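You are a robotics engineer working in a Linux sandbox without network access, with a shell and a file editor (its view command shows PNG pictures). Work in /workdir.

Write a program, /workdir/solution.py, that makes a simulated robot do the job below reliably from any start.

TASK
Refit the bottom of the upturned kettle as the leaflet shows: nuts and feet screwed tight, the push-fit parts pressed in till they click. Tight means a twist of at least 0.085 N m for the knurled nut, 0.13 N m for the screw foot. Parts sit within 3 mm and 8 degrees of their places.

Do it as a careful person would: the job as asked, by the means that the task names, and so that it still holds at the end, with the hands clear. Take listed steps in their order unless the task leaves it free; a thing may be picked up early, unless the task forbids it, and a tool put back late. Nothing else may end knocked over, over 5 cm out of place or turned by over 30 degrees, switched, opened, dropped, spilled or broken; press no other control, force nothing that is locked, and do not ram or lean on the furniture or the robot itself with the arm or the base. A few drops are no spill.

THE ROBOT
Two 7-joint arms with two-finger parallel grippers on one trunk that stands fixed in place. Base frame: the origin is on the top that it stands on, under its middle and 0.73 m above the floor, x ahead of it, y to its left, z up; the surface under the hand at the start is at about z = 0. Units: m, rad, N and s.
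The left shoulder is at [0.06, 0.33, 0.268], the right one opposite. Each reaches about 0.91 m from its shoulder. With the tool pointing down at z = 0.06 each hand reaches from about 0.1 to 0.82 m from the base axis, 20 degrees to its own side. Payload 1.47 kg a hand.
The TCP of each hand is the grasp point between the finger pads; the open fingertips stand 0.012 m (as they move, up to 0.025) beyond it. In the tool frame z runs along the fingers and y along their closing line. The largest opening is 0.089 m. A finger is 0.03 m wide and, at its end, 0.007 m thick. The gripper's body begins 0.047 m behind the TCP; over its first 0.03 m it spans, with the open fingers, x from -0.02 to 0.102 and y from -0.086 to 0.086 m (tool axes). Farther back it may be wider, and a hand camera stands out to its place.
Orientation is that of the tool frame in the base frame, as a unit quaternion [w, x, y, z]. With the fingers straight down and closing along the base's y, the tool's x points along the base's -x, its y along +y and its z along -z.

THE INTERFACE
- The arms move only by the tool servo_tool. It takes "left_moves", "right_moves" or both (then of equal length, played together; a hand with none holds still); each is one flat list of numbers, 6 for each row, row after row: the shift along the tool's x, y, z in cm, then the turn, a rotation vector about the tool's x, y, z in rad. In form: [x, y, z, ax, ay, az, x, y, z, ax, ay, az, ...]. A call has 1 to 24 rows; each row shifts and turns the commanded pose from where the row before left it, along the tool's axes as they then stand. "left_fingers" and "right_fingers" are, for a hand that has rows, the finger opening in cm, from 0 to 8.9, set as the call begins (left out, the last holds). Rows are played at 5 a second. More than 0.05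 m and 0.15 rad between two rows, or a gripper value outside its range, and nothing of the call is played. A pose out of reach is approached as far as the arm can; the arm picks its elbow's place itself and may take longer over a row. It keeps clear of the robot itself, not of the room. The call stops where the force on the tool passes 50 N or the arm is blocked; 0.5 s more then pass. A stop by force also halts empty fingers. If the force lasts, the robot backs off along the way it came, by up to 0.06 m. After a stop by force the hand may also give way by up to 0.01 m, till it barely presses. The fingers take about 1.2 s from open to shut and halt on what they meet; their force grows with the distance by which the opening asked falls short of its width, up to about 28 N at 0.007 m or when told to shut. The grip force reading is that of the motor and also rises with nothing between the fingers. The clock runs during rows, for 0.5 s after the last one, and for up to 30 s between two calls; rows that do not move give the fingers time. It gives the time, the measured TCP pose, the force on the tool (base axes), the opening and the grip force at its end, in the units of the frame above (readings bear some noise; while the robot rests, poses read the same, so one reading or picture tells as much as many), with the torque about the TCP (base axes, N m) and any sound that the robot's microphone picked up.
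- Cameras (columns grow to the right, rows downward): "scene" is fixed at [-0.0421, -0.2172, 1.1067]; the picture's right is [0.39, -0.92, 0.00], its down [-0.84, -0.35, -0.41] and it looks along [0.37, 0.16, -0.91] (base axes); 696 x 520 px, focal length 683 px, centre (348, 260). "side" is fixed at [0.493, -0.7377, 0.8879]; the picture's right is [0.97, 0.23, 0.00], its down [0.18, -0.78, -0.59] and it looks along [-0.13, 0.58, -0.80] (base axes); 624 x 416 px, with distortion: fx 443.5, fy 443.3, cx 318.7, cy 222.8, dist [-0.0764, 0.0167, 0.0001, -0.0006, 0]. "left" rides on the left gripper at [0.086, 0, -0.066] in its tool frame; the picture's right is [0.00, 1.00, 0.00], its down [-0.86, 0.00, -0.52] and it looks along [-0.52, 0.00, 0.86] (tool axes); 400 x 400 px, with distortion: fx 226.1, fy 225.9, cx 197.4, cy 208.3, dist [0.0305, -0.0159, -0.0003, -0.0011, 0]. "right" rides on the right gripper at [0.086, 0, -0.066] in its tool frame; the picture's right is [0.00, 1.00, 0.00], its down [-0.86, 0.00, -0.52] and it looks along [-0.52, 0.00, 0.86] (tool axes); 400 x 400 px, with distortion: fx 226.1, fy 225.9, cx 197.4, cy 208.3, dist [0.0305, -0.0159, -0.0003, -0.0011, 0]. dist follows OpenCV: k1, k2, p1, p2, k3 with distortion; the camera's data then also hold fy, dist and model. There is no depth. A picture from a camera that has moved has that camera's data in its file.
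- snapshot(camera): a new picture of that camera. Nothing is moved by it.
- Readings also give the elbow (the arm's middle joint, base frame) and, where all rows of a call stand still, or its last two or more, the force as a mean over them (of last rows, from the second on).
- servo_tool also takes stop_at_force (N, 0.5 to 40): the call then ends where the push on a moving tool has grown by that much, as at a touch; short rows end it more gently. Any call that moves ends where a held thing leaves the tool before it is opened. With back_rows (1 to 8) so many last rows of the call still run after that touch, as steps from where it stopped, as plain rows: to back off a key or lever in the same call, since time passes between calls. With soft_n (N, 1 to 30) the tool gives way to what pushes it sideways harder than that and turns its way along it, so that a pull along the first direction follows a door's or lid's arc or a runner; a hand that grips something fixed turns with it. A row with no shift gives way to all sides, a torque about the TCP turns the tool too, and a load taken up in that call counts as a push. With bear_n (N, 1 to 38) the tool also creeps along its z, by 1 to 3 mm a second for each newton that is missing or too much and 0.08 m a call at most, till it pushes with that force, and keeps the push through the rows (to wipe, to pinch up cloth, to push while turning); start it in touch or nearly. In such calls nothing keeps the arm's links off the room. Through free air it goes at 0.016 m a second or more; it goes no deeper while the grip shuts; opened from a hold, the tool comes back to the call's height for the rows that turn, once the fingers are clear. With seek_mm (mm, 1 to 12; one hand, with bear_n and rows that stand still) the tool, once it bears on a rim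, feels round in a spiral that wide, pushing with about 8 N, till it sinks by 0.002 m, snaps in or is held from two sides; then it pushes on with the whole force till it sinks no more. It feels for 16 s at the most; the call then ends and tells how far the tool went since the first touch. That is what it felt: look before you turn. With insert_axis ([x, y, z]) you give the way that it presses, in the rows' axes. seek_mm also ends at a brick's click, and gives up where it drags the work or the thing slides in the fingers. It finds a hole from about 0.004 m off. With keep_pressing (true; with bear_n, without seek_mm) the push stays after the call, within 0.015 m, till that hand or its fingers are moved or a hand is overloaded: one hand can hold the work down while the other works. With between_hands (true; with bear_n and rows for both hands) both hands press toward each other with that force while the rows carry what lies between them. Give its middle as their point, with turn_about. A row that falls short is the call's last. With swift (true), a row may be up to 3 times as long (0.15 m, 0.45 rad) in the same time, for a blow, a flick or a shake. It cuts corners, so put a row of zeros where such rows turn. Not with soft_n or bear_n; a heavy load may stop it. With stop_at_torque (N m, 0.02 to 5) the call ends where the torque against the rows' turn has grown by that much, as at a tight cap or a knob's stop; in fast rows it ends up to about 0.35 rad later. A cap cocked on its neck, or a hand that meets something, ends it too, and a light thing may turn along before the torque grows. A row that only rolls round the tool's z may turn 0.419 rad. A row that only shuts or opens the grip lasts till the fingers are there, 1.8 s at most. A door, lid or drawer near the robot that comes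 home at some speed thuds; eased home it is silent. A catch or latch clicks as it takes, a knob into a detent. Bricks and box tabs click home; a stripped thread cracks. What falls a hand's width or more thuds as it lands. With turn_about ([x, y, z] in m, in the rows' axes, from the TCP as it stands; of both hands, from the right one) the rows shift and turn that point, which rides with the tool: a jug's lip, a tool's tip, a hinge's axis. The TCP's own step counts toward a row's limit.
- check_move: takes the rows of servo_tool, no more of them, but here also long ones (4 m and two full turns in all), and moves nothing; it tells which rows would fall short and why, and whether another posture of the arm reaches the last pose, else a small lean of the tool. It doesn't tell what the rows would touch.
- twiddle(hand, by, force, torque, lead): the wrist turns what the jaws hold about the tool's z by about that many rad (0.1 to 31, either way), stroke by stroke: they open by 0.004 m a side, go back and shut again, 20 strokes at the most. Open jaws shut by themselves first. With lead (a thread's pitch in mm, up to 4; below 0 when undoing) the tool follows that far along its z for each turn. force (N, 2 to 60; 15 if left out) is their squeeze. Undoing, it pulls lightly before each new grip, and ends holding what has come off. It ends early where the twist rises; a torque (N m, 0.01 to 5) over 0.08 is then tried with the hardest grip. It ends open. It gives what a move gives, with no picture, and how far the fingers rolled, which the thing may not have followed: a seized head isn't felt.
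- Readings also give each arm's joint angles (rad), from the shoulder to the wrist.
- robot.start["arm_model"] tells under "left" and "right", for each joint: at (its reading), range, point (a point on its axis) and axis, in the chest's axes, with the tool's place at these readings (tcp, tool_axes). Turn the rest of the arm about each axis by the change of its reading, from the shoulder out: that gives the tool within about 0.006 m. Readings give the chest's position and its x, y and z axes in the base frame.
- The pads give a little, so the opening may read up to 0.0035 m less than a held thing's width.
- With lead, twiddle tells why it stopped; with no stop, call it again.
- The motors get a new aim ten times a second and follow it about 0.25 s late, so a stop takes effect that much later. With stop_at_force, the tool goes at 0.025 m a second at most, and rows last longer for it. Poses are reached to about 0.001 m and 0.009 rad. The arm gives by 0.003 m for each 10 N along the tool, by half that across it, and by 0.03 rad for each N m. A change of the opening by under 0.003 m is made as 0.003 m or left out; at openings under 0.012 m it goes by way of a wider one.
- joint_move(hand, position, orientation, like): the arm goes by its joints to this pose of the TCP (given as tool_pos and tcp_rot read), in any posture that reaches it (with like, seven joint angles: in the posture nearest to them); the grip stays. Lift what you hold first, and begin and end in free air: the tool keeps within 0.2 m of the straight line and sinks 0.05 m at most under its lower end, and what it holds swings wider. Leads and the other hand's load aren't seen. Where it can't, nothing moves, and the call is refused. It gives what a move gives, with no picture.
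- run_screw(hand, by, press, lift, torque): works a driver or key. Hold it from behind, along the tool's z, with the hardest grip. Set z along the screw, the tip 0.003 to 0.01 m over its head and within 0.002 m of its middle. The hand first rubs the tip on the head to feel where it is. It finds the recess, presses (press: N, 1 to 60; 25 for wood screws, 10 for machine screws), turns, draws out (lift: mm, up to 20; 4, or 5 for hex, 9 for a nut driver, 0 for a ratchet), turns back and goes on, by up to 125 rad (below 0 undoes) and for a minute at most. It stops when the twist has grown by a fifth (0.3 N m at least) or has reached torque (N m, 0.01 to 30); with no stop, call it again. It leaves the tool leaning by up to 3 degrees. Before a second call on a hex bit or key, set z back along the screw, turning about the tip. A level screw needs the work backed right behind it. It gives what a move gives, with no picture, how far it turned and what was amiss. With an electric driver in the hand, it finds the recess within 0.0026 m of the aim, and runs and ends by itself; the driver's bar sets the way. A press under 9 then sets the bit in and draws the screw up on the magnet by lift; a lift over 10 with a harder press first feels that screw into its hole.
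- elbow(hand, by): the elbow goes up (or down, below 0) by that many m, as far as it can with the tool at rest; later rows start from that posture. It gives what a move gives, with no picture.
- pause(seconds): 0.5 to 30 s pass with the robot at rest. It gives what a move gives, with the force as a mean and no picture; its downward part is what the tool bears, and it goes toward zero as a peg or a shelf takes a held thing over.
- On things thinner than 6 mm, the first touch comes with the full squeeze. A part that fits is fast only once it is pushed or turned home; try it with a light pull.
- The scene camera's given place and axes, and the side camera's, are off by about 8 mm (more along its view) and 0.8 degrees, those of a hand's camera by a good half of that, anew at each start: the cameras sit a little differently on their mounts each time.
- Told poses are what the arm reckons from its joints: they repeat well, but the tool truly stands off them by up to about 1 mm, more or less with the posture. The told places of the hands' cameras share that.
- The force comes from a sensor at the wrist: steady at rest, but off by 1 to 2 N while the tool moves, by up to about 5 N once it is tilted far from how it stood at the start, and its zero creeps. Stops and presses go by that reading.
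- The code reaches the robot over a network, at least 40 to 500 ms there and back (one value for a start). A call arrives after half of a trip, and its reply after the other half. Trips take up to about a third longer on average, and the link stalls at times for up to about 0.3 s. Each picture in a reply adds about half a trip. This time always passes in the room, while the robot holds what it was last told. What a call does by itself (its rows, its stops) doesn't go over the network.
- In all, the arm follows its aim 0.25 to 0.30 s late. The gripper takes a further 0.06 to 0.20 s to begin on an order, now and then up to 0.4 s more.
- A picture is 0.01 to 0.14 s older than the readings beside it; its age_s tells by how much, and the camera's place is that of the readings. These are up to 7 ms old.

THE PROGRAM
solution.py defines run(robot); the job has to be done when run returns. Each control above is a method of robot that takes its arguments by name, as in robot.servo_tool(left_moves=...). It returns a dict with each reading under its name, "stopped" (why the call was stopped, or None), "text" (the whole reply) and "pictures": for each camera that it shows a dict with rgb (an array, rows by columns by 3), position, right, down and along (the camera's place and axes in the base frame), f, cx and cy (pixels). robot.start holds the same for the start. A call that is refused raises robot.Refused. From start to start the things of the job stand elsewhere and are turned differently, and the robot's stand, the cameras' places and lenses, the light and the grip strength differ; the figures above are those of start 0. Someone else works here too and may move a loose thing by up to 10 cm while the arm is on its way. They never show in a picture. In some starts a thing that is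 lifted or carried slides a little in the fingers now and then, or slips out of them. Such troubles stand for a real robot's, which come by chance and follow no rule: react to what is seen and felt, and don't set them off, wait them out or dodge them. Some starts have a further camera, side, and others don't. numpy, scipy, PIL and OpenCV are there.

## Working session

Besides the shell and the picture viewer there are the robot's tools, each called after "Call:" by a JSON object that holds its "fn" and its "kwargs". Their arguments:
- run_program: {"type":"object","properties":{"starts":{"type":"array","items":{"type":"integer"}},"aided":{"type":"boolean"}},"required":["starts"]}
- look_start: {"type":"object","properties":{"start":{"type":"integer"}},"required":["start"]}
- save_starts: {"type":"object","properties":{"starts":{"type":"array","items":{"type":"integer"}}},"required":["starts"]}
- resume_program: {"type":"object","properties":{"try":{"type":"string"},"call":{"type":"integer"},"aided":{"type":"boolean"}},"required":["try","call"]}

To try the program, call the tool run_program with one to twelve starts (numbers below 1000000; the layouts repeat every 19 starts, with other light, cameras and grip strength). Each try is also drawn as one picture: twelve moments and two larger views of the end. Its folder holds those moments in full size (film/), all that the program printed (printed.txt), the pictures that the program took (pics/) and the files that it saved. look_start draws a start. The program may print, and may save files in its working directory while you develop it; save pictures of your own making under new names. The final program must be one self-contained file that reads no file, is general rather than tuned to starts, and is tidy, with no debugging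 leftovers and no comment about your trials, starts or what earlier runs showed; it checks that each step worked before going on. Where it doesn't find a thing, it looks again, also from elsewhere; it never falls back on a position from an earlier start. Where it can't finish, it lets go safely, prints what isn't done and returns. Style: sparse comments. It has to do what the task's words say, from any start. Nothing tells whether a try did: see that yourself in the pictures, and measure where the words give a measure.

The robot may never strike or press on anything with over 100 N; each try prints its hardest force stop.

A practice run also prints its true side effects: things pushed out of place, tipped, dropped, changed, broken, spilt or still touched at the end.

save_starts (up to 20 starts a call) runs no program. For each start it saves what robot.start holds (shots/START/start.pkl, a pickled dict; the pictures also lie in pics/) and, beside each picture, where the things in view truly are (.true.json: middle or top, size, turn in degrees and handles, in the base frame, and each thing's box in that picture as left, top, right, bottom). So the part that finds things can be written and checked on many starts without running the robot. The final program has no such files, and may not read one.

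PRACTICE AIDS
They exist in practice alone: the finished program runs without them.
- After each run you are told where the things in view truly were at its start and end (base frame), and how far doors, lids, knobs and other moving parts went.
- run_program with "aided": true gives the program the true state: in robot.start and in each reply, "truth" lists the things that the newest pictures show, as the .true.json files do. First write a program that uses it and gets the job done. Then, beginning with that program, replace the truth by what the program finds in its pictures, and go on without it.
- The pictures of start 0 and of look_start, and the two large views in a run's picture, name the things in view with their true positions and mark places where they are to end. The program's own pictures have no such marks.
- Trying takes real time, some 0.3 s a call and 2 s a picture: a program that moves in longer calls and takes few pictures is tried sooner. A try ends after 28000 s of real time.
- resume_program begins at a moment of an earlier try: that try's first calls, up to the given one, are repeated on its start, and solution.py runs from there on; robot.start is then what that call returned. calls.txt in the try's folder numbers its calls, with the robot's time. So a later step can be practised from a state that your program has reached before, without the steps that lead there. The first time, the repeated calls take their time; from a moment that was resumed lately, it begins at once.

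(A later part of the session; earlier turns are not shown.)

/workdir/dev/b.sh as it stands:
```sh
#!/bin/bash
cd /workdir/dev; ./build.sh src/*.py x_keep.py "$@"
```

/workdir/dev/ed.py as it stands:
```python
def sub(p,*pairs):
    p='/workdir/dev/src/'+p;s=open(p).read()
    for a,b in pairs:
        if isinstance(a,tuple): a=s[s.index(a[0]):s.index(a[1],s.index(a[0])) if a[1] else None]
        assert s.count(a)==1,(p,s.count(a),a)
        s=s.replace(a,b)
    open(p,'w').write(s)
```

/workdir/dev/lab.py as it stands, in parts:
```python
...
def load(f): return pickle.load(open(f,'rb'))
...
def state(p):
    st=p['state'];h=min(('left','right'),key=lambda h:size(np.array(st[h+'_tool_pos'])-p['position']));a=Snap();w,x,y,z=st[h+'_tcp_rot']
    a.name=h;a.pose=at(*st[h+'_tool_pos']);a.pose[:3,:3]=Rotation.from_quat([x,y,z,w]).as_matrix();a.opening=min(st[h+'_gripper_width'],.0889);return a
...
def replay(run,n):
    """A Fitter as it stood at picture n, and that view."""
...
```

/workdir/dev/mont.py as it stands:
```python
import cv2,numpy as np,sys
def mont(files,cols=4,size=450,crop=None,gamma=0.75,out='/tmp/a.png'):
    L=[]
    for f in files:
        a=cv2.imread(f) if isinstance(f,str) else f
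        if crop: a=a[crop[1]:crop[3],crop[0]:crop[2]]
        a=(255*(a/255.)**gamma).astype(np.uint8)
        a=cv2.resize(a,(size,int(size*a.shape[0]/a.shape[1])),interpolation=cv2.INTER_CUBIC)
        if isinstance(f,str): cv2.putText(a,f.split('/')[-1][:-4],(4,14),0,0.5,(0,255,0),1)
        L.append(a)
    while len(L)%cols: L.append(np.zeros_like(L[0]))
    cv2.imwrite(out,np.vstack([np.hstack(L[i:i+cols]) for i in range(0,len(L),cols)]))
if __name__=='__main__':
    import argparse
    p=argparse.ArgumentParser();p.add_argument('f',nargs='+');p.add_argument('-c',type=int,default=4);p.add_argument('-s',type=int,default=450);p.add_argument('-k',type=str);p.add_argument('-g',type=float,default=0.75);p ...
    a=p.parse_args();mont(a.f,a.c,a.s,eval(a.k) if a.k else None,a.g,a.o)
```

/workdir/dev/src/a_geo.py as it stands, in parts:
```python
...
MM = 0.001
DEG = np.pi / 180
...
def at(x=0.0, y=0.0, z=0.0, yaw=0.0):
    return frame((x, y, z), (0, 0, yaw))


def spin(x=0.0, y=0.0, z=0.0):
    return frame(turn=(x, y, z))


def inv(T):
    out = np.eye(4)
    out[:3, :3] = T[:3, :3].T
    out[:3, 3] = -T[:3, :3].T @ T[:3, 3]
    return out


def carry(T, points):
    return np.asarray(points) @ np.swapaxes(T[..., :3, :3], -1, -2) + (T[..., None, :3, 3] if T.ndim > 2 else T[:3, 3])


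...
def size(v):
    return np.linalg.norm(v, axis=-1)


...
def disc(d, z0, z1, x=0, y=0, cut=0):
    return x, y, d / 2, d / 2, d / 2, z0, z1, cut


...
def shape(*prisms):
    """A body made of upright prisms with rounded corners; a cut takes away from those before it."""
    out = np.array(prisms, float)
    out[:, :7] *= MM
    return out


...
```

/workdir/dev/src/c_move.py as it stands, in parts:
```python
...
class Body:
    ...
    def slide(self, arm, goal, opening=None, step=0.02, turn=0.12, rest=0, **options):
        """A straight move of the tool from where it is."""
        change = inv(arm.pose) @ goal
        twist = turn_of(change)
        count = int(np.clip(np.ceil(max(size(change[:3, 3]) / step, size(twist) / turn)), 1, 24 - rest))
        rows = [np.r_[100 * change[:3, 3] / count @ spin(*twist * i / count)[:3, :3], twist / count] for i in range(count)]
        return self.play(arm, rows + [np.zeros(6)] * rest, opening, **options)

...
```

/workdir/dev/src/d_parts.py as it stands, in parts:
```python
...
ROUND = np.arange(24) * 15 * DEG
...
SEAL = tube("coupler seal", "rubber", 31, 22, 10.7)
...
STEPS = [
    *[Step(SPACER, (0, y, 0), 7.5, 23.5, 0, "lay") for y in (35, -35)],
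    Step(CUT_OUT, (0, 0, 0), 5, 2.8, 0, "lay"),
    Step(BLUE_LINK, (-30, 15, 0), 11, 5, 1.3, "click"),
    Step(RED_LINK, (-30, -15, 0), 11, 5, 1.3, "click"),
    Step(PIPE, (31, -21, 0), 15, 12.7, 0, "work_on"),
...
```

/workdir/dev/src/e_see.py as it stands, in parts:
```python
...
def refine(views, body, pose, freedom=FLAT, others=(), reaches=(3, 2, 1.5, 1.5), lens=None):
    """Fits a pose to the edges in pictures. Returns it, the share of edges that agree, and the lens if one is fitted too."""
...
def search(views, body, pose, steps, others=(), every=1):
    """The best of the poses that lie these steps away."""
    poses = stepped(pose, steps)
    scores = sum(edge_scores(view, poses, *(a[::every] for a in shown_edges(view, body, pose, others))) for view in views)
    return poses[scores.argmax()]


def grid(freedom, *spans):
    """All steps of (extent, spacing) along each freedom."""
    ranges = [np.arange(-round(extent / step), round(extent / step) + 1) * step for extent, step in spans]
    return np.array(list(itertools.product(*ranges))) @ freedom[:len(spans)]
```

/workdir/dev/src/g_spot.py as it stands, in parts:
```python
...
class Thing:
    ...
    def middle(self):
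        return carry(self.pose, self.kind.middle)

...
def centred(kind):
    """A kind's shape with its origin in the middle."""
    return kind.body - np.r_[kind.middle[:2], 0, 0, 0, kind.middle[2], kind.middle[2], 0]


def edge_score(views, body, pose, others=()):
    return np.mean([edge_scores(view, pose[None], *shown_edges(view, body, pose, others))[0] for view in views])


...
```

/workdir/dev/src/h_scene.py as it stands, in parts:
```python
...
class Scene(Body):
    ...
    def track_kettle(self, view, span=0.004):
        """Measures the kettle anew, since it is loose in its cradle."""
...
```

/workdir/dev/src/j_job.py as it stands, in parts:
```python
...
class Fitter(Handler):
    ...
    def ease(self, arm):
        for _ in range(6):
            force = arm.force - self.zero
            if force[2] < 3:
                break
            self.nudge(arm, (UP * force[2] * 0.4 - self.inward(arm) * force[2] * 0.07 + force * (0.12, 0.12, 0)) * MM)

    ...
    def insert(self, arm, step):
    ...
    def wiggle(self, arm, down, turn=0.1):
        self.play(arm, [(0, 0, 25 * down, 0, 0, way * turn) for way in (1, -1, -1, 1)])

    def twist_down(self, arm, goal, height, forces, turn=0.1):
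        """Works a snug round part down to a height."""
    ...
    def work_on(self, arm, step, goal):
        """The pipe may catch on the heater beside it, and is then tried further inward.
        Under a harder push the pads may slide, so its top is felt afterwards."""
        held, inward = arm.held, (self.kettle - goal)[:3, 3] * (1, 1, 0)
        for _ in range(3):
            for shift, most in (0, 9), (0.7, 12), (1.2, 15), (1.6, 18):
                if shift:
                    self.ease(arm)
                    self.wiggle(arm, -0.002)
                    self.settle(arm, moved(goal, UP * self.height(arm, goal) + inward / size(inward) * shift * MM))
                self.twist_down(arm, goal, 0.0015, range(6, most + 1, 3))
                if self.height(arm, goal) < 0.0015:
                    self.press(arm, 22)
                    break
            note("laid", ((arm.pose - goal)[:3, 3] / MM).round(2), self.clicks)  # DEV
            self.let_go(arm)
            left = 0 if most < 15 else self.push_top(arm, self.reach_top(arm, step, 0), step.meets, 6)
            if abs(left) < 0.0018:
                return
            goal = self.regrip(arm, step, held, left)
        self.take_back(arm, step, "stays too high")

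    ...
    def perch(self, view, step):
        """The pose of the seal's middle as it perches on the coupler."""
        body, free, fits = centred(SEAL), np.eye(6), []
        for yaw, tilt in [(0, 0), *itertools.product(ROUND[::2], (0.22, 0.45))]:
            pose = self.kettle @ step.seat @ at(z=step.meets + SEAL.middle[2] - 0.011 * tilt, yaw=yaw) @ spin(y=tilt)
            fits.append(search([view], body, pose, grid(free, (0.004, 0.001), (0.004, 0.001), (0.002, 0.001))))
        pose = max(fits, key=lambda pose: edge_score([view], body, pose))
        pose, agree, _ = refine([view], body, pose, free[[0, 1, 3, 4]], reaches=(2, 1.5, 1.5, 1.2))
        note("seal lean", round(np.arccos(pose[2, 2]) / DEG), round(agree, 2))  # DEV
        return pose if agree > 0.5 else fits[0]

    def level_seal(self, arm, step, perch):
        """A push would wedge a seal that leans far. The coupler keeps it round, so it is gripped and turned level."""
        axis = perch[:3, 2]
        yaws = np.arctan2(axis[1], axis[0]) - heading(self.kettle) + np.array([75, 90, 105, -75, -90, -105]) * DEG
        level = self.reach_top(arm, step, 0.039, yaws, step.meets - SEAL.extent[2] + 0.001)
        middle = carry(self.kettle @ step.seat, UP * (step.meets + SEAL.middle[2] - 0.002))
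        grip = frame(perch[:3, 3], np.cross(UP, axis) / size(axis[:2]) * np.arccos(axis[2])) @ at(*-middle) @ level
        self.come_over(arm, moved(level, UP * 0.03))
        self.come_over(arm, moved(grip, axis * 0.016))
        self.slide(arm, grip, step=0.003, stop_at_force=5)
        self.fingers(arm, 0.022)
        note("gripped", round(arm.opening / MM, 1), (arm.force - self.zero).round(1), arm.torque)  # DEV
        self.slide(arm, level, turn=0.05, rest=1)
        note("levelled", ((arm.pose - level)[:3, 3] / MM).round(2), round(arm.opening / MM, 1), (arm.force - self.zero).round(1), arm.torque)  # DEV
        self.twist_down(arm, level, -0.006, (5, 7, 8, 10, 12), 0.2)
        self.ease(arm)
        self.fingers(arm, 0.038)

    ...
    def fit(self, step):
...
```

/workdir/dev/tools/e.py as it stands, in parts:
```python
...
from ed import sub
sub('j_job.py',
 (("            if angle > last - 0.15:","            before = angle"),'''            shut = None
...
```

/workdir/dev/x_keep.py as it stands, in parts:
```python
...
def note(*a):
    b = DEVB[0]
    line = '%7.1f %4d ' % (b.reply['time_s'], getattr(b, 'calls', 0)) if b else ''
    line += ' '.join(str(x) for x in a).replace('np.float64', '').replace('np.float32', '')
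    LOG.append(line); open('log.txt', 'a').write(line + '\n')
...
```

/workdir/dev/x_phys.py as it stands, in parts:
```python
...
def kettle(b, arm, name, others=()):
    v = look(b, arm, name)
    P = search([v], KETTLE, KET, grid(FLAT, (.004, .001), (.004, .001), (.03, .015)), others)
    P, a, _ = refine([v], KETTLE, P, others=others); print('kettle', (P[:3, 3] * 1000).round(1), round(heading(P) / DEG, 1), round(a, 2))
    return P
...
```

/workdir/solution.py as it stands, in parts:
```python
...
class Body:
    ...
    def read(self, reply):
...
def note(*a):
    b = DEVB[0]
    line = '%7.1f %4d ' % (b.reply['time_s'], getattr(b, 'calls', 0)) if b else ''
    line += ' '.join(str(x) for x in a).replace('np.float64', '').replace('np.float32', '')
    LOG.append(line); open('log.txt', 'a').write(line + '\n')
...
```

```bash
cd /workdir && diff <(sed -n '/def reach_top/,/def free_arc/p' runs/051_start101/solution.py) <(sed -n '/def reach_top/,/def free_arc/p' runs/053_start101/solution.py); sed -n 8,22p runs/053_start101/log.txt | cut -c1-100;  awk '$2>=15 && $2<=36' runs/053_start101/calls_dev.txt | sed 's/  */ /g' | cut -c1-130; echo;  awk '$2>=15 && $2<=36' runs/051_start101/calls_dev.txt | sed 's/  */ /g' | cut -c1-130
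```

```text
49c49
<         level = self.reach_top(arm, step, 0.042, yaws, step.meets - SEAL.extent[2] - 0.002)
---
>         level = self.reach_top(arm, step, 0.039, yaws, step.meets - SEAL.extent[2] + 0.001)
53,55c53,54
<         self.slide(arm, moved(grip, axis * 0.022))
<         self.slide(arm, grip, step=0.004, stop_at_force=5)
<         self.settle(arm, grip)
---
>         self.come_over(arm, moved(grip, axis * 0.016))
>         self.slide(arm, grip, step=0.003, stop_at_force=5)
58d56
<         self.look(arm)  # DEV
61,62c59
<         self.look(arm)  # DEV
<         self.twist_down(arm, level, -0.005, (5, 7, 9, 12), 0.2)
---
>         self.twist_down(arm, level, -0.006, (5, 7, 8, 10, 12), 0.2)
74d70
<                     if count < getattr(self, 'skip', 0): break  # DEV
81c77
<                 self.twist_down(arm, goal, flush + 0.001, (4, 5, 6, 7, 8, 10, 13, 16, 20, 24)[:5 + count], 0.35)
---
>                 self.twist_down(arm, goal, flush + 0.001, (4, 5, 6, 7, 8, 10, 13, 16, 20, 24)[:6 + count], 0.35)
 1734.6   25 gripped 30.7 [ 0.   0.1 -0.1] [-0.12  0.   -0.05]
 1737.1   26 levelled [0.19 0.05 0.65] 30.7 [ 0.  -0.5  1. ] [-0.18 -0.05 -0.03]
 1738.1   27 work 5 [-0.11  0.15  0.35] [-1.  -1.   3.8]
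 1740.6   29 work 7 [-0.31 -0.85 -0.65] [-2.1 -1.8  5.4]
 1744.0   32 work 8 [-0.41 -1.35 -3.65] [-2.8 -2.2  7.2]
 1753.7   40 [v005 right real 63 cpu 2]
 1753.7   40 kettle [456.45 -69.39] -91.62 0.66
 1753.7   40 seal lean 27 0.63
 1761.2   45 [v006 right real 69 cpu 3]
 1761.2   45 kettle [456.65 -69.65] -91.54 0.69
 1775.7   55 gripped 24.3 [1.3 1.3 2.4] [-0.15 -0.14  0.02]
 1778.7   56 levelled [-0.75 -0.85  0.05] 24.0 [0.2 1.6 1.6] [-0.12 -0.01 -0.03]
 1779.6   57 work 5 [-0.45 -0.05 -0.15] [0.1 1.9 3.4]
 1781.8   58 STOPPED stopped in row 4 (right hand): the held thing left the tool; the commanded pose
 1783.8   60 work 7 [ 0.05 -1.45 -0.55] [-1.8 -1.1  5.4]
 1720.7 15 servo r p [456. -69.9 251.9] w 39.2 g 0.1 F [-0.6 0.7 1.5] M [-0.14 -0.11 -0.02] {'right_moves': 3} | None | None
 1721.9 16 servo r p [457.6 -69.4 253.1] w 39.2 g 0.0 F [-0.6 0.7 1.5] M [-0.16 -0.1 -0.02] {'right_moves': 2} | None | None
 1723.1 17 servo r p [457.1 -70.5 252.1] w 39.2 g 0.1 F [-0.6 0.8 1.5] M [-0.17 -0.08 -0.02] {'right_moves': 2} | None | None
 1724.2 18 servo r p [456.1 -70.1 253. ] w 39.2 g 0.0 F [-0.5 0.8 1.5] M [-0.17 -0.08 -0.03] {'right_moves': 2} | None | None
 1725.4 19 pause r p [456.1 -70.1 252.9] w 39.2 g 0.1 F [-0.6 0.8 1.5] M [-0.17 -0.09 -0.02] {'seconds': 0.5} | None | None
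 1727.2 20 servo r p [439.4 -65. 231.3] w 39.2 g 0.1 F [-0.4 0.8 1.4] M [-0.13 0.01 -0.05] {'right_moves': 5} | None | None
 1728.3 21 servo r p [440.2 -66.1 230. ] w 39.2 g 0.1 F [-0.5 0.8 1.5] M [-0.12 -0.01 -0.05] {'right_moves': 2} | None | None
 1729.5 22 servo r p [439.8 -65.3 231.2] w 39.2 g 0.1 F [-0.4 0.9 1.5] M [-0.14 0. -0.05] {'right_moves': 2} | None | None
 1730.7 23 pause r p [439.7 -65.1 231.4] w 39.2 g 0.1 F [-0.6 0.7 1.5] M [-0.13 -0.03 -0.05] {'seconds': 0.5} | None | None
 1732.7 24 servo r p [445. -68.1 216.4] w 39.2 g 0.1 F [-0.7 0.8 1.5] M [-0.13 -0.02 -0.04] {'stop_at_force': 5, 'right_moves': 6}
 1734.6 25 servo r p [444.7 -68.3 216.4] w 30.7 g 27.7 F [-0.6 0.8 1.4] M [-0.12 0. -0.05] {'right_moves': 1, 'right_fingers': 2.2
 1737.1 26 servo r p [457. -70. 223.3] w 30.7 g 27.4 F [-0.6 0.2 2.5] M [-0.18 -0.05 -0.03] {'right_moves': 9} | None | None
 1738.1 27 servo r p [456.7 -69.9 223. ] w 30.7 g 27.6 F [-1.6 -0.3 5.3] M [-0.2 0. -0.02] {'right_moves': 1} | None | None
 1739.6 28 servo r p [456.6 -70.8 222.2] w 30.7 g 28.0 F [-1.7 -1. 5. ] M [-0.25 -0.03 -0.01] {'right_moves': 4} | None | None
 1740.6 29 servo r p [456.5 -70.9 222. ] w 30.7 g 27.6 F [-2.7 -1.1 6.9] M [-0.26 0. -0.02] {'right_moves': 1} | None | None
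 1742.1 30 servo r p [456.8 -70.9 219.3] w 30.7 g 27.7 F [-2.7 -2. 5.5] M [-0.26 -0.02 0.03] {'right_moves': 4} | None | None
 1743.1 31 servo r p [456.4 -71.3 219.1] w 30.7 g 27.6 F [-2. -2. 6.8] M [-0.24 -0.05 0. ] {'right_moves': 1} | None | None
 1744.0 32 servo r p [456.4 -71.4 219. ] w 30.7 g 27.5 F [-3.4 -1.5 8.7] M [-0.21 0. -0.02] {'right_moves': 1} | None | None
 1745.8 33 servo r p [456.4 -71.4 216.5] w 30.7 g 27.6 F [-2.8 -1.4 6.1] M [-0.27 -0.01 0.09] {'right_moves': 4} | None | None
 1746.7 34 servo r p [456.4 -71.5 216.4] w 30.7 g 27.4 F [-0.7 0.5 2. ] M [-0.23 -0.09 0.08] {'right_moves': 1} | None | None
 1748.1 35 servo r p [456.4 -71.5 216.4] w 38.1 g 0.2 F [-0.5 0.9 1.5] M [-0.17 -0.07 -0.02] {'right_moves': 1, 'right_fingers': 3
 1749.3 36 servo r p [455.8 -71.1 242.3] w 38.1 g 0.0 F [-0.4 0.7 1.3] M [-0.14 -0.06 -0.03] {'right_moves': 2} | None | None

 1721.5 15 servo r p [456.8 -69.7 249.1] w 41.9 g 0.0 F [-0.6 0.8 1.7] M [-0.16 -0.11 -0.02] {'right_moves': 3} | None | None
 1722.7 16 servo r p [456.9 -69.9 249.3] w 41.9 g 0.0 F [-0.6 0.7 1.6] M [-0.16 -0.09 -0.02] {'right_moves': 2} | None | None
 1723.9 17 pause r p [456.8 -69.9 249.2] w 41.9 g 0.1 F [-0.6 0.7 1.7] M [-0.16 -0.1 -0.02] {'seconds': 0.5} | None | None
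 1725.5 18 servo r p [438.5 -65.2 234.1] w 41.9 g 0.0 F [-0.6 0.7 1.6] M [-0.12 -0.02 -0.03] {'right_moves': 4} | None | None
 1727.7 19 servo r p [446.2 -69.3 215.7] w 41.9 g 0.0 F [-0.4 0.6 2. ] M [-0.13 0.02 -0.05] {'stop_at_force': 5, 'right_moves': 6}
 1728.8 20 servo r p [445.9 -67.7 215.6] w 42.4 g 0.1 F [-3.1 -0.4 6. ] M [-0.16 0.16 -0.03] {'right_moves': 2} | None | None
 1730.0 21 servo r p [445.6 -67.1 214.7] w 42.9 g 1.0 F [-5.5 0.2 8.6] M [-0.12 0.27 -0.04] {'right_moves': 2} | None | None
 1731.2 22 servo r p [446. -67.1 214.8] w 43.2 g 2.0 F [-6.6 1.1 10.2] M [-0.11 0.31 -0.05] {'right_moves': 2} | None | None
 1733.3 23 servo r p [447.2 -69.1 212.4] w 30.7 g 27.5 F [-1.2 1.2 6.7] M [-0.02 -0.01 -0.03] {'right_moves': 1, 'right_fingers': 
 1734.5 24 pause r p [447.2 -69. 212.4] w 30.7 g 27.0 F [-1.3 1.3 6.7] M [-0.06 -0.05 -0.03] {'seconds': 0.5} | None | None
 1737.4 26 servo r p [456.4 -71.4 216.3] w 30.7 g 27.6 F [-2.5 -0.3 2.9] M [-0.2 -0.13 0.02] {'right_moves': 9} | None | None
 1738.6 27 pause r p [456.5 -71.2 216.3] w 30.7 g 26.7 F [-2.4 -0.8 2.1] M [-0.22 -0.07 -0.02] {'seconds': 0.5} | None | None
 1739.8 29 servo r p [456.5 -71.2 216.3] w 30.7 g 27.0 F [-3.1 -1.2 4.9] M [-0.23 -0.03 -0.02] {'right_moves': 1} | None | None
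 1741.4 30 servo r p [456.9 -71.2 215.2] w 30.7 g 27.1 F [-2.6 -0.4 4.7] M [-0.18 -0.06 0.11] {'right_moves': 4} | None | None
 1742.4 31 servo r p [456.8 -71.2 215.2] w 30.7 g 27.2 F [-2.5 0.1 6.2] M [-0.21 -0.02 0.08] {'right_moves': 1} | None | None
 1743.4 32 servo r p [456.8 -71.2 215.2] w 30.7 g 27.4 F [-3.3 -0.3 7.9] M [-0.22 -0.03 0.08] {'right_moves': 1} | None | None
 1744.9 33 servo r p [457. -71.2 213.2] w 30.7 g 27.9 F [-0.9 0.5 6.5] M [-0.22 -0.07 0.09] {'right_moves': 4} | None | None
 1745.9 34 servo r p [456.9 -71.5 213.3] w 30.7 g 27.2 F [1.8 1.7 2.9] M [-0.16 -0.17 0.01] {'right_moves': 1} | None | None
 1747.3 35 servo r p [455.8 -71.8 212. ] w 37.6 g 0.0 F [-0.5 0.8 1.4] M [-0.16 -0.08 -0.02] {'right_moves': 1, 'right_fingers': 3
 1748.4 36 servo r p [456. -72.1 242.2] w 37.6 g 0.1 F [-0.6 0.8 1.3] M [-0.16 -0.09 -0.02] {'right_moves': 2} | None | None
```

```bash
cd /workdir && cat /tmp/z4.py; python3 /tmp/z4.py 053_start101 "[3,4,5,6,7,8,9,10,11,12,13,14,15,16]" 0,0,42 60 5 270; tail -22 runs/053_start101/log.txt | cut -c1-100
```

```text
import sys;sys.path.insert(0,'/workdir/dev')
from lab import *
# z4.py run "[n..]" "x,y,z(mm, kettle frame)" mm cols px : crop of so many mm round a point of the kettle
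run,ns,p,mm,cols,px=sys.argv[1],eval(sys.argv[2]),np.array(eval(sys.argv[3]))*MM,float(sys.argv[4]),int(sys.argv[5]),int(sys.argv[6])
ims=[]
for n in ns:
    r=run
    if isinstance(n,tuple): r,n=n
    b,v=replay(r,n);P=carry(b.kettle,p);c=v.project(P);w=mm*MM/size(P-v.pose[:3,3])*v.focus[0];k=px/w
    im=cv2.warpAffine(np.uint8(v.rgb[:,:,::-1]),np.float32([[k,0,px/2-k*c[0]],[0,k,px/2-k*c[1]]]),(px,px),flags=cv2.INTER_CUBIC)
    cv2.putText(im,f"{n} y{heading(v.tool)/DEG:.0f}",(4,14),0,.5,(0,255,0),1);ims.append(im)
mont(ims,cols,px,gamma=.6)
 1935.6  170 kettle [456.45 -70.2 ] -91.57 0.71
 1935.6  170 seal lean 28 0.61
 1942.8  175 [v013 right real 328 cpu 9]
 1942.8  175 kettle [456.45 -70.16] -91.59 0.73
 1955.7  184 gripped 22.4 [0.  0.1 0.1] [-0.17 -0.02 -0.06]
 1958.7  185 levelled [-0.05 -0.14  0.25] 22.4 [-0.1  0.1 -0.1] [-0.16 -0.1  -0.01]
 1963.6  190 work 5 [ 0.35  0.56 -6.35] [1.1 1.3 3.9]
 1971.6  197 [v014 right real 360 cpu 10]
 1971.6  197 kettle [456.47 -70.07] -91.58 0.69
 1971.6  197 seal lean 22 0.51
 1979.6  202 [v015 right real 367 cpu 12]
 1979.6  202 kettle [456.64 -70.13] -91.59 0.72
 1990.5  209 gripped 21.6 [-0.5 -0.6 -0.2] [-0.21 -0.04 -0.06]
 1993.1  210 levelled [-0.14  0.43 -0.55] 21.6 [ 0.  -0.1 -0.1] [-0.18 -0.06 -0.02]
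 1998.1  215 work 5 [ 0.16  0.43 -6.05] [-0.2  1.3  3.7]
 2006.1  222 [v016 right real 403 cpu 13]
 2006.1  222 kettle [456.12 -70.07] -91.42 0.73
 2013.0  226 top [ 0.08  0.17 14.29]
 2013.0  226 top pressed 14.29 [-0.4 -0.3  0.9] 13.6
 2013.0  226 flat 14.3
 2021.9  233 top [0.28 0.07 8.49]
 2029.7  241 top pressed -0.41 [-2.7 -1.5 25.3] 27.2
```

View /tmp/a.png

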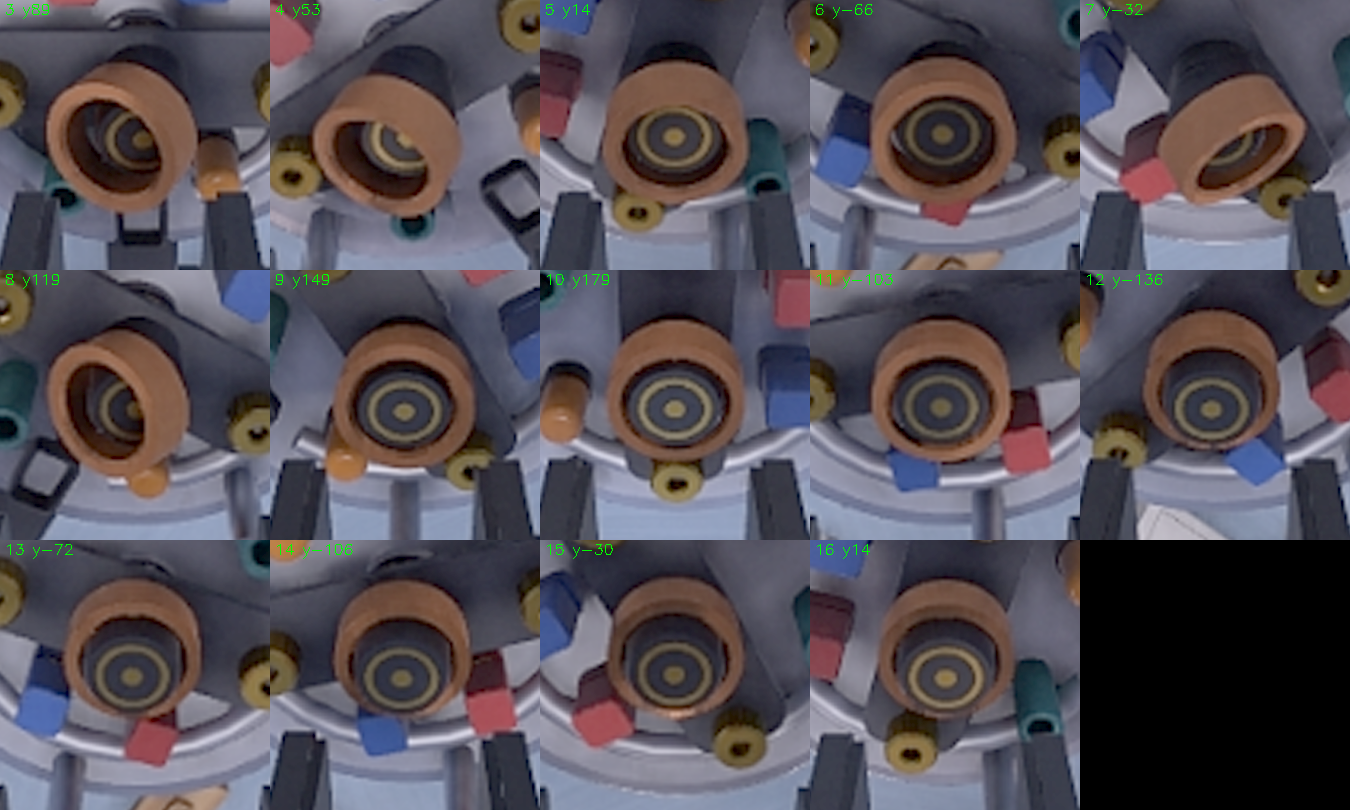

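```bash
cd /workdir && python3 - <<'E'
import sys
sys.path.insert(0,'dev')
from ed import sub
sub('j_job.py',
 ('''        for yaw, tilt in [(0, 0), *itertools.product(ROUND[::2], (0.22, 0.45))]:
            pose = self.kettle @ step.seat @ at(z=step.meets + SEAL.middle[2] - 0.011 * tilt, yaw=yaw) @ spin(y=tilt)
''','''        leaning = [(0.011 * tilt, yaw, tilt) for yaw in ROUND[::2] for tilt in (0.22, 0.45)]
        for sunk, yaw, tilt in [(sunk, 0, 0) for sunk in np.arange(0, step.meets, 0.004)] + leaning:
            pose = self.kettle @ step.seat @ at(z=step.meets + SEAL.middle[2] - sunk, yaw=yaw) @ spin(y=tilt)
'''),
 ('''        self.slide(arm, level, turn=0.05, rest=1)
''','''        self.slide(arm, level @ inv(grip) @ arm.pose, turn=0.05, rest=1)
'''),
 ('''        self.twist_down(arm, level, -0.006, (5, 7, 8, 10, 12), 0.2)
        self.ease(arm)
''','''        self.wiggle(arm, 0.0005, 0.2)
'''),
 ('''                for _ in range(3):
                    perch =''','''                for _ in range(3 if left > flush + 0.0025 else 0):
                    perch ='''),
 ('step.meets - SEAL.extent[2] + 0.001)','step.meets - SEAL.extent[2])'))
E
cat > /tmp/s1.py <<'E'
import sys;sys.path.insert(0,'/workdir/dev')
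from lab import *
for n in range(3,17):
    b,v=replay('053_start101',n);b.track_kettle(v);T=inv(b.kettle@STEPS[10].seat)@b.perch(v,STEPS[10]);print(n,(T[:3,3]/MM).round(1),round(np.arccos(T[2,2])/DEG),round(np.arctan2(T[1,2],T[0,2])/DEG))
E
python3 /tmp/s1.py; python3 dev/res.py 041_start101 134 'self.push_seal(arm, step)'
```

```text
3 [ 0.8 -4.3 23.7] 22 -111
4 [-0.4 -4.3 25.7] 23 -102
5 [ 1.1 -0.9 21.7] 2 64
6 [ 0.4  0.9 24.7] 5 -72
7 [ 2.6 -3.8 25.7] 32 -60
8 [ 2.3 -3.3 23.7] 35 -71
9 [-1.3 -2.  23.7] 28 -123
10 [ 0.  -4.7 26.7] 27 -87
11 [ 3.3  0.  23.7] 26 -8
12 [ 4.3 -4.3 24.7] 28 -55
13 [ 0.8  0.9 14.6] 7 24
14 [-1.2  1.2 10.6] 5 -5
15 [ 0.7  1.9 16.6] 2 -36
16 [ 0.   1.  14.6] 1 -67
[' 1704.4 1052 [v134 right real 1700 cpu 190]\n']
```

Call:
{"fn": "resume_program", "kwargs": {"try": "041_start101", "call": 1052, "aided": true}}

```text
start 101: the program ran to its end; ended at 1809 s after 84 calls; force stops 0; side effects: none; picture: runs/054_start101/film.png
truly, at the start (base frame, m): thermal cut-out middle [0.192, 0.22, 0.007], turned -143.0 degrees; kettle control middle [0.528, 0.249, 0.015], turned 102.0 degrees; ceramic spacer middle [0.272, -0.109, 0.007], turned 6.0 degrees; ceramic spacer middle [0.51, 0.11, 0.007], turned 155.0 degrees; steam pipe middle [0.448, 0.221, 0.013], turned 33.0 degrees; coupler seal middle [0.347, -0.137, 0.006], turned 173.0 degrees; bottom cover middle [0.472, -0.375, 0.022], turned -154.0 degrees; knurled nut middle [0.472, 0.134, 0.006], turned -18.0 degrees; knurled nut middle [0.283, 0.174, 0.006], turned 18.0 degrees; red link middle [0.503, 0.348, 0.006], turned -15.0 degrees; blue link middle [0.321, -0.047, 0.006], turned -103.0 degrees; pilot light middle [0.213, 0.058, 0.006], turned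 21.0 degrees; switch arm middle [0.576, 0.15, 0.005], turned -82.0 degrees; switch paddle middle [0.22, -0.197, 0.006], turned -80.0 degrees; screw foot middle [0.261, -0.265, 0.007], turned 20.0 degrees; screw foot middle [0.296, -0.165, 0.007], turned 150.0 degrees
truly, at the end (base frame, m): 
Not done: coupler seal, switch arm, bottom cover, screw foot, screw foot, screw foot, switch paddle, vent cap
sim 1809 real 142 cpu 5 seeks 0
```

```bash
cd /workdir && grep -v "scan\|SURVEY\|kettle" runs/054_start101/log.txt | cut -c1-120
```

```text
 1706.0    2 [v001 left real 1 cpu 1]
 1707.5    4 [v002 right real 3 cpu 1]
 1712.2    9 [v003 right real 6 cpu 1]
 1712.2    9 seal lean 22 0.78
 1719.4   14 [v004 right real 12 cpu 3]
 1736.5   26 gripped 30.7 [ 0.  -0.1  0. ] [-0.14 -0.01 -0.04]
 1739.1   27 levelled [-0.17  0.41  0.75] 30.7 [ 0.   0.  -0.3] [-0.17 -0.07 -0.03]
 1747.7   34 [v005 right real 38 cpu 3]
 1747.7   34 seal lean 5 0.62
 1759.2   41 top [-0.08  0.13 22.84]
 1759.2   41 top pressed 22.84 [0. 0. 0.] 14.1
 1761.1   43 work 4 [ 0.22  0.23 22.64] [-0.8 -0.6  3.9]
 1763.6   45 work 5 [ 2.000e-02 -2.700e-01  2.114e+01] [-1.  -0.5  4.6]
 1765.2   46 work 6 [-0.38  0.13 20.14] [-1.  -0.5  4.3]
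 1767.7   48 work 7 [-0.28  0.03 19.44] [-0.7  0.5  5.6]
 1770.2   50 work 8 [ 0.12 -0.07 18.34] [0.4 0.1 6.8]
 1772.9   52 work 10 [-0.58  0.13 17.34] [-2.  -0.5  8.8]
 1775.4   54 flat 16.1
 1784.9   62 top [ 0.52  0.13 15.94]
 1789.5   66 STOPPED stopped in row 1 (right hand): the held thing left the tool; the commanded pose is now the measured
 1799.3   76 top pressed -0.16 [-3.6 -3.4 26. ] 25.9
 1803.4   80 STOPPED stopped in row 1 (right hand): the held thing left the tool; the commanded pose is now the measured
```

```bash
cd /workdir && cat > /tmp/s2.py <<'E'
import sys;sys.path.insert(0,'/workdir/dev')
from lab import *
import re
items=[]
for f in sorted(glob.glob('/workdir/runs/0[345]*/log.txt')):
    run=f.split('/')[-2]
    if run<'035': continue
    for g in sorted(glob.glob(f.replace('log.txt','v*.pkl'))):
        n=int(g[-7:-4])
        if run<'042' and n<60: continue
        p=load(g);sc=p.get('scene')
        if not sc or sc['fitted']!=10 or sc['held']: 
            if sc and sc['fitted']>10: break
            continue
        a=state(p);loc=carry(inv(sc['kettle']),a.pose[:3,3])
        if size(loc[:2])>.01 or not .07<loc[2]<.16 or a.pose[2,2]>-.99: continue
        t=[q for q in p['truth'] or [] if 'seal' in q['name']]
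        if t:
            c=carry(inv(sc['kettle']@STEPS[10].seat),np.array(t[0]['centre']));tilt=t[0]['tilt'];tilt=min(tilt,180-tilt)
            if size(c[:2])<.01: items.append((run,n,tilt,round(c[2]/MM)))
        elif run.startswith('053') and n>2: items.append((run,n,{3:22,4:22,7:32,8:32}.get(n,4),26 if n<9 else 20))
pickle.dump(items,open('/tmp/seals.pkl','wb'))
print(len(items),[(t,z) for _,_,t,z in items])
E
python3 /tmp/s2.py
```

```text
74 [(3, 29), (6, 29), (0, 20), (6, 28), (0, 5), (4, 29), (5, 28), (6, 28), (5, 28), (0, 22), (11, 28), (25, 24), (23, 24), (21, 24), (20, 24), (0, 29), (8, 29), (4, 29), (6, 28), (1, 20), (3, 29), (0, 19), (5, 28), (1, 20), (9, 28), (0, 20), (8, 28), (0, 19), (13, 27), (1, 21), (6, 28), (0, 21), (4, 29), (0, 19), (6, 29), (0, 19), (3, 29), (0, 20), (0, 17), (0, 17), (1, 16), (8, 28), (0, 19), (11, 28), (0, 19), (14, 28), (0, 20), (5, 29), (0, 19), (0, 5), (5, 28), (0, 19), (3, 29), (0, 19), (10, 28), (0, 20), (2, 29), (0, 19), (4, 29), (0, 19), (22, 26), (22, 26), (4, 26), (4, 26), (32, 26), (32, 26), (4, 20), (4, 20), (4, 20), (4, 20), (4, 20), (4, 20), (4, 20), (4, 20)]
```

```bash
cd /workdir && cat > /tmp/s3.py <<'E'
import sys;sys.path.insert(0,'/workdir/dev')
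from lab import *
step=STEPS[10]
def perch2(self,view,step):
    body, free = centred(SEAL), np.eye(6)
    coupler = [(self.kettle @ step.seat, shape(disc(20, 0, step.meets / MM)))]
    level = [(sunk, 0, 0) for sunk in np.arange(0, 0.013, 0.004)]
    fits=[]
    for sunk, yaw, tilt in level + [(0.011 * tilt, yaw, tilt) for yaw in ROUND[::2] for tilt in (0.22, 0.45)]:
        pose = self.kettle @ step.seat @ at(z=step.meets + SEAL.middle[2] - sunk, yaw=yaw) @ spin(y=tilt)
        pose = search([view], body, pose, grid(free, (0.004, 0.001), (0.004, 0.001), (0.002, 0.001)), coupler)
        fits.append((edge_score([view], body, pose, coupler),pose))
    fits.sort(key=lambda f:-f[0]);out=[]
    for s,pose in fits[:10]:
        pose, agree, _ = refine([view], body, pose, free[[0, 1, 3, 4]], coupler, reaches=(2, 1.5, 1.5, 1.2))
        out.append((round(edge_score([view], body, pose, coupler),2),round(agree,2),round(np.arccos(pose[2,2])/DEG)))
    return out
items=load('/tmp/seals.pkl')
for run,n,tilt,z in items[int(sys.argv[1])::2]:
    if z<10: continue
    b,v=replay(run,n);b.track_kettle(v);T=b.perch(v,step);o=perch2(b,v,step)
    lo=max([x for x in o if x[2]<=16],default=None);hi=max([x for x in o if x[2]>16],default=None)
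    print(run[:3],n,'true',tilt,z,'old',round(np.arccos(T[2,2])/DEG),'new',max(o)[2],str((lo,hi)).replace('np.float64',''))
E
(python3 /tmp/s3.py 0 > /tmp/o0 & python3 /tmp/s3.py 1 > /tmp/o1; wait); cat /tmp/o0 /tmp/o1 | sort -k4,4n
```

```text
035 81 true 0 22 old 26 new 2 (((0.71), np.float32(0.83), 2), ((0.67), np.float32(0.7), 28))
035 93 true 0 20 old 25 new 0 (((0.7), np.float32(0.73), 0), ((0.65), np.float32(0.65), 17))
035 96 true 0 29 old 1 new 2 (((0.61), np.float32(0.8), 2), ((0.55), np.float32(0.57), 29))
039 97 true 0 19 old 4 new 3 (((0.55), np.float32(0.66), 3), ((0.51), np.float32(0.53), 32))
040 102 true 0 20 old 3 new 2 (((0.54), np.float32(0.72), 2), ((0.48), np.float32(0.61), 33))
040 103 true 0 17 old 2 new 1 (((0.63), np.float32(0.77), 1), ((0.57), np.float32(0.49), 23))
040 104 true 0 17 old 2 new 3 (((0.53), np.float32(0.72), 3), ((0.4), np.float32(0.42), 23))
040 105 true 0 19 old 5 new 4 (((0.59), np.float32(0.75), 4), ((0.53), np.float32(0.56), 34))
040 85 true 0 19 old 2 new 2 (((0.61), np.float32(0.82), 2), ((0.52), np.float32(0.56), 29))
040 86 true 0 19 old 5 new 4 (((0.57), np.float32(0.75), 4), ((0.51), np.float32(0.55), 34))
040 88 true 0 19 old 4 new 4 (((0.53), np.float32(0.57), 4), ((0.46), np.float32(0.51), 31))
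040 90 true 0 19 old 0 new 1 (((0.54), np.float32(0.68), 1), ((0.48), np.float32(0.56), 34))
040 95 true 0 19 old 32 new 4 (((0.57), np.float32(0.73), 4), ((0.51), np.float32(0.53), 31))
040 96 true 0 19 old 5 new 3 (((0.57), np.float32(0.74), 3), ((0.51), np.float32(0.54), 32))
040 96 true 0 20 old 1 new 3 (((0.6), np.float32(0.79), 3), ((0.51), np.float32(0.53), 32))
040 96 true 0 20 old 2 new 2 (((0.6), np.float32(0.81), 2), ((0.51), np.float32(0.6), 33))
040 98 true 0 21 old 3 new 4 (((0.58), np.float32(0.75), 4), ((0.5), np.float32(0.55), 32))
041 123 true 0 20 old 3 new 1 (((0.58), np.float32(0.66), 1), ((0.51), np.float32(0.59), 34))
041 146 true 0 19 old 12 new 4 (((0.55), np.float32(0.74), 4), None)
041 167 true 0 19 old 4 new 4 (((0.58), np.float32(0.73), 4), ((0.51), np.float32(0.55), 28))
041 173 true 0 19 old 3 new 4 (((0.55), np.float32(0.68), 4), ((0.49), np.float32(0.56), 34))
039 115 true 1 20 old 3 new 3 (((0.55), np.float32(0.65), 3), ((0.49), np.float32(0.53), 33))
039 96 true 1 20 old 4 new 4 (((0.6), np.float32(0.78), 4), ((0.54), np.float32(0.56), 32))
040 105 true 1 16 old 4 new 3 (((0.6), np.float32(0.74), 3), ((0.51), np.float32(0.6), 22))
040 120 true 1 21 old 3 new 3 (((0.6), np.float32(0.8), 3), ((0.51), np.float32(0.53), 32))
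041 145 true 2 29 old 3 new 2 (((0.59), np.float32(0.78), 2), ((0.52), np.float32(0.53), 28))
035 86 true 3 29 old 1 new 1 (((0.63), np.float32(0.75), 1), ((0.57), np.float32(0.48), 25))
039 96 true 3 29 old 2 new 3 (((0.66), np.float32(0.83), 3), ((0.59), np.float32(0.54), 24))
040 101 true 3 29 old 4 new 3 (((0.64), np.float32(0.8), 3), ((0.57), np.float32(0.5), 27))
041 166 true 3 29 old 2 new 1 (((0.66), np.float32(0.76), 1), ((0.62), np.float32(0.55), 26))
035 95 true 4 29 old 4 new 5 (((0.61), np.float32(0.79), 5), ((0.55), np.float32(0.55), 27))
035 96 true 4 29 old 4 new 5 (((0.68), np.float32(0.79), 5), ((0.56), np.float32(0.51), 22))
040 84 true 4 29 old 2 new 8 (((0.64), np.float32(0.84), 8), ((0.61), np.float32(0.6), 27))
041 172 true 4 29 old 5 new 5 (((0.61), np.float32(0.83), 5), ((0.55), np.float32(0.57), 31))
053 10 true 4 20 old 27 new 23 (((0.59), np.float32(0.73), 6), ((0.6), np.float32(0.54), 23))
053 11 true 4 20 old 26 new 6 (((0.67), np.float32(0.74), 6), ((0.64), np.float32(0.67), 26))
053 12 true 4 20 old 28 new 5 (((0.6), np.float32(0.74), 5), ((0.58), np.float32(0.58), 25))
053 13 true 4 20 old 7 new 7 (((0.6), np.float32(0.71), 7), ((0.54), np.float32(0.65), 19))
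053 14 true 4 20 old 5 new 7 (((0.57), np.float32(0.74), 7), ((0.51), np.float32(0.6), 19))
053 15 true 4 20 old 2 new 1 (((0.6), np.float32(0.8), 1), ((0.55), np.float32(0.66), 26))
053 16 true 4 20 old 1 new 1 (((0.55), np.float32(0.84), 1), ((0.44), np.float32(0.52), 33))
053 5 true 4 26 old 2 new 2 (((0.6), np.float32(0.83), 2), ((0.57), np.float32(0.57), 27))
053 6 true 4 26 old 5 new 5 (((0.68), np.float32(0.86), 5), None)
053 9 true 4 20 old 28 new 8 (((0.69), np.float32(0.79), 8), ((0.66), np.float32(0.61), 27))
035 80 true 5 28 old 11 new 3 (((0.65), np.float32(0.82), 3), ((0.6), np.float32(0.48), 26))
035 92 true 5 28 old 3 new 5 (((0.63), np.float32(0.81), 5), ((0.53), np.float32(0.52), 28))
039 95 true 5 28 old 4 new 4 (((0.63), np.float32(0.82), 4), None)
040 85 true 5 29 old 5 new 5 (((0.64), np.float32(0.86), 5), ((0.59), np.float32(0.57), 26))
040 95 true 5 28 old 5 new 6 (((0.67), np.float32(0.85), 6), ((0.62), np.float32(0.49), 22))
035 83 true 6 28 old 5 new 5 (((0.65), np.float32(0.83), 5), ((0.55), np.float32(0.52), 29))
035 85 true 6 28 old 6 new 5 (((0.61), np.float32(0.85), 5), ((0.56), np.float32(0.5), 26))
035 92 true 6 29 old 10 new 6 (((0.63), np.float32(0.86), 6), ((0.57), np.float32(0.52), 26))
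039 114 true 6 28 old 5 new 5 (((0.64), np.float32(0.78), 5), None)
040 104 true 6 29 old 5 new 6 (((0.64), np.float32(0.83), 6), ((0.59), np.float32(0.53), 24))
040 97 true 6 28 old 5 new 5 (((0.62), np.float32(0.79), 5), None)
035 99 true 8 29 old 8 new 7 (((0.64), np.float32(0.85), 7), ((0.57), np.float32(0.57), 27))
040 87 true 8 28 old 8 new 7 (((0.59), np.float32(0.85), 7), ((0.56), np.float32(0.6), 26))
040 94 true 8 28 old 8 new 6 (((0.67), np.float32(0.82), 6), ((0.61), np.float32(0.56), 27))
040 95 true 9 28 old 10 new 8 (((0.65), np.float32(0.83), 8), ((0.61), np.float32(0.63), 20))
041 122 true 10 28 old 11 new 11 (((0.63), np.float32(0.78), 11), None)
035 108 true 11 28 old 11 new 11 (((0.7), np.float32(0.84), 11), ((0.6), np.float32(0.64), 29))
040 89 true 11 28 old 11 new 11 (((0.61), np.float32(0.8), 11), ((0.57), np.float32(0.51), 28))
040 119 true 13 27 old 13 new 13 (((0.66), np.float32(0.85), 13), ((0.57), np.float32(0.6), 28))
040 95 true 14 28 old 15 new 15 (((0.72), np.float32(0.93), 15), ((0.62), np.float32(0.55), 23))
035 112 true 20 24 old 21 new 18 (((0.56), np.float32(0.61), 14), ((0.66), np.float32(0.79), 18))
035 111 true 21 24 old 20 new 19 (((0.54), np.float32(0.58), 15), ((0.62), np.float32(0.77), 19))
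053 3 true 22 26 old 22 new 23 (None, ((0.69), np.float32(0.82), 23))
053 4 true 22 26 old 23 new 23 (None, ((0.64), np.float32(0.81), 23))
035 110 true 23 24 old 23 new 22 (((0.56), np.float32(0.64), 15), ((0.68), np.float32(0.85), 22))
035 109 true 25 24 old 25 new 22 (((0.54), np.float32(0.56), 14), ((0.71), np.float32(0.78), 22))
053 7 true 32 26 old 32 new 32 (((0.44), np.float32(0.44), 12), ((0.6), np.float32(0.64), 32))
053 8 true 32 26 old 35 new 35 (((0.56), np.float32(0.53), 6), ((0.69), np.float32(0.86), 35))
```

```bash
cd /workdir && python3 - <<'E'
import sys
sys.path.insert(0,'dev')
from ed import sub
sub('j_job.py',
 (('''        body, free, fits = centred(SEAL), np.eye(6), []''','''    def level_seal'''),'''        body, free, seat = centred(SEAL), np.eye(6), self.kettle @ step.seat
        coupler = [(seat, shape(disc(20, 0, step.meets / MM)))]
        level = [(sunk, 0, 0) for sunk in (0, 0.004, 0.008, 0.012)]
        leaning = [(0.011 * tilt, yaw, tilt) for yaw in ROUND[::2] for tilt in (0.22, 0.45)]
        guesses = [seat @ at(z=step.meets + SEAL.middle[2] - sunk, yaw=yaw) @ spin(y=tilt) for sunk, yaw, tilt in level + leaning]
        steps = grid(free, (0.004, 0.001), (0.004, 0.001), (0.002, 0.001))
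        poses = sorted([search([view], body, guess, steps, coupler) for guess in guesses], key=lambda T: -edge_score([view], body, T, coupler))
        fits = [refine([view], body, pose, free[[0, 1, 3, 4]], coupler, reaches=(2, 1.5, 1.5, 1.2)) for pose in poses[:10]]
        pose, agree, _ = max(fits, key=lambda fit: fit[1] + edge_score([view], body, fit[0], coupler))
        note("seal lean", round(np.arccos(pose[2, 2]) / DEG), round(agree, 2))  # DEV
        return pose if agree > 0.55 else guesses[0]

'''))
E
cp /tmp/s2.py /tmp/s3.py /tmp/c3.py dev/tools/; dev/b.sh; python3 -c "
import ast;ast.parse(open('/workdir/solution.py').read())"; python3 /tmp/s1.py
```

```text
2418 /workdir/solution.py
3 [-0.8 -4.  26.2] 23 -106
4 [-0.4 -4.3 25.7] 23 -102
5 [ 0.2  1.6 25.7] 2 -22
6 [ 1.2  1.3 26.2] 5 -75
7 [ 2.6 -3.6 25.7] 32 -64
8 [ 2.3 -3.3 23.7] 35 -70
9 [ 0.7  1.5 18.6] 8 -116
10 [ 0.1  1.  17.6] 6 -79
11 [-0.9  1.1 16.6] 6 -25
12 [ 2.  -1.1 17.6] 5 2
13 [ 1.6  1.2 16.6] 7 26
14 [ 1.6  0.3 16.6] 7 -18
15 [ 1.   1.9 16.6] 1 -104
16 [-0.2  2.1 16.6] 1 -89
```

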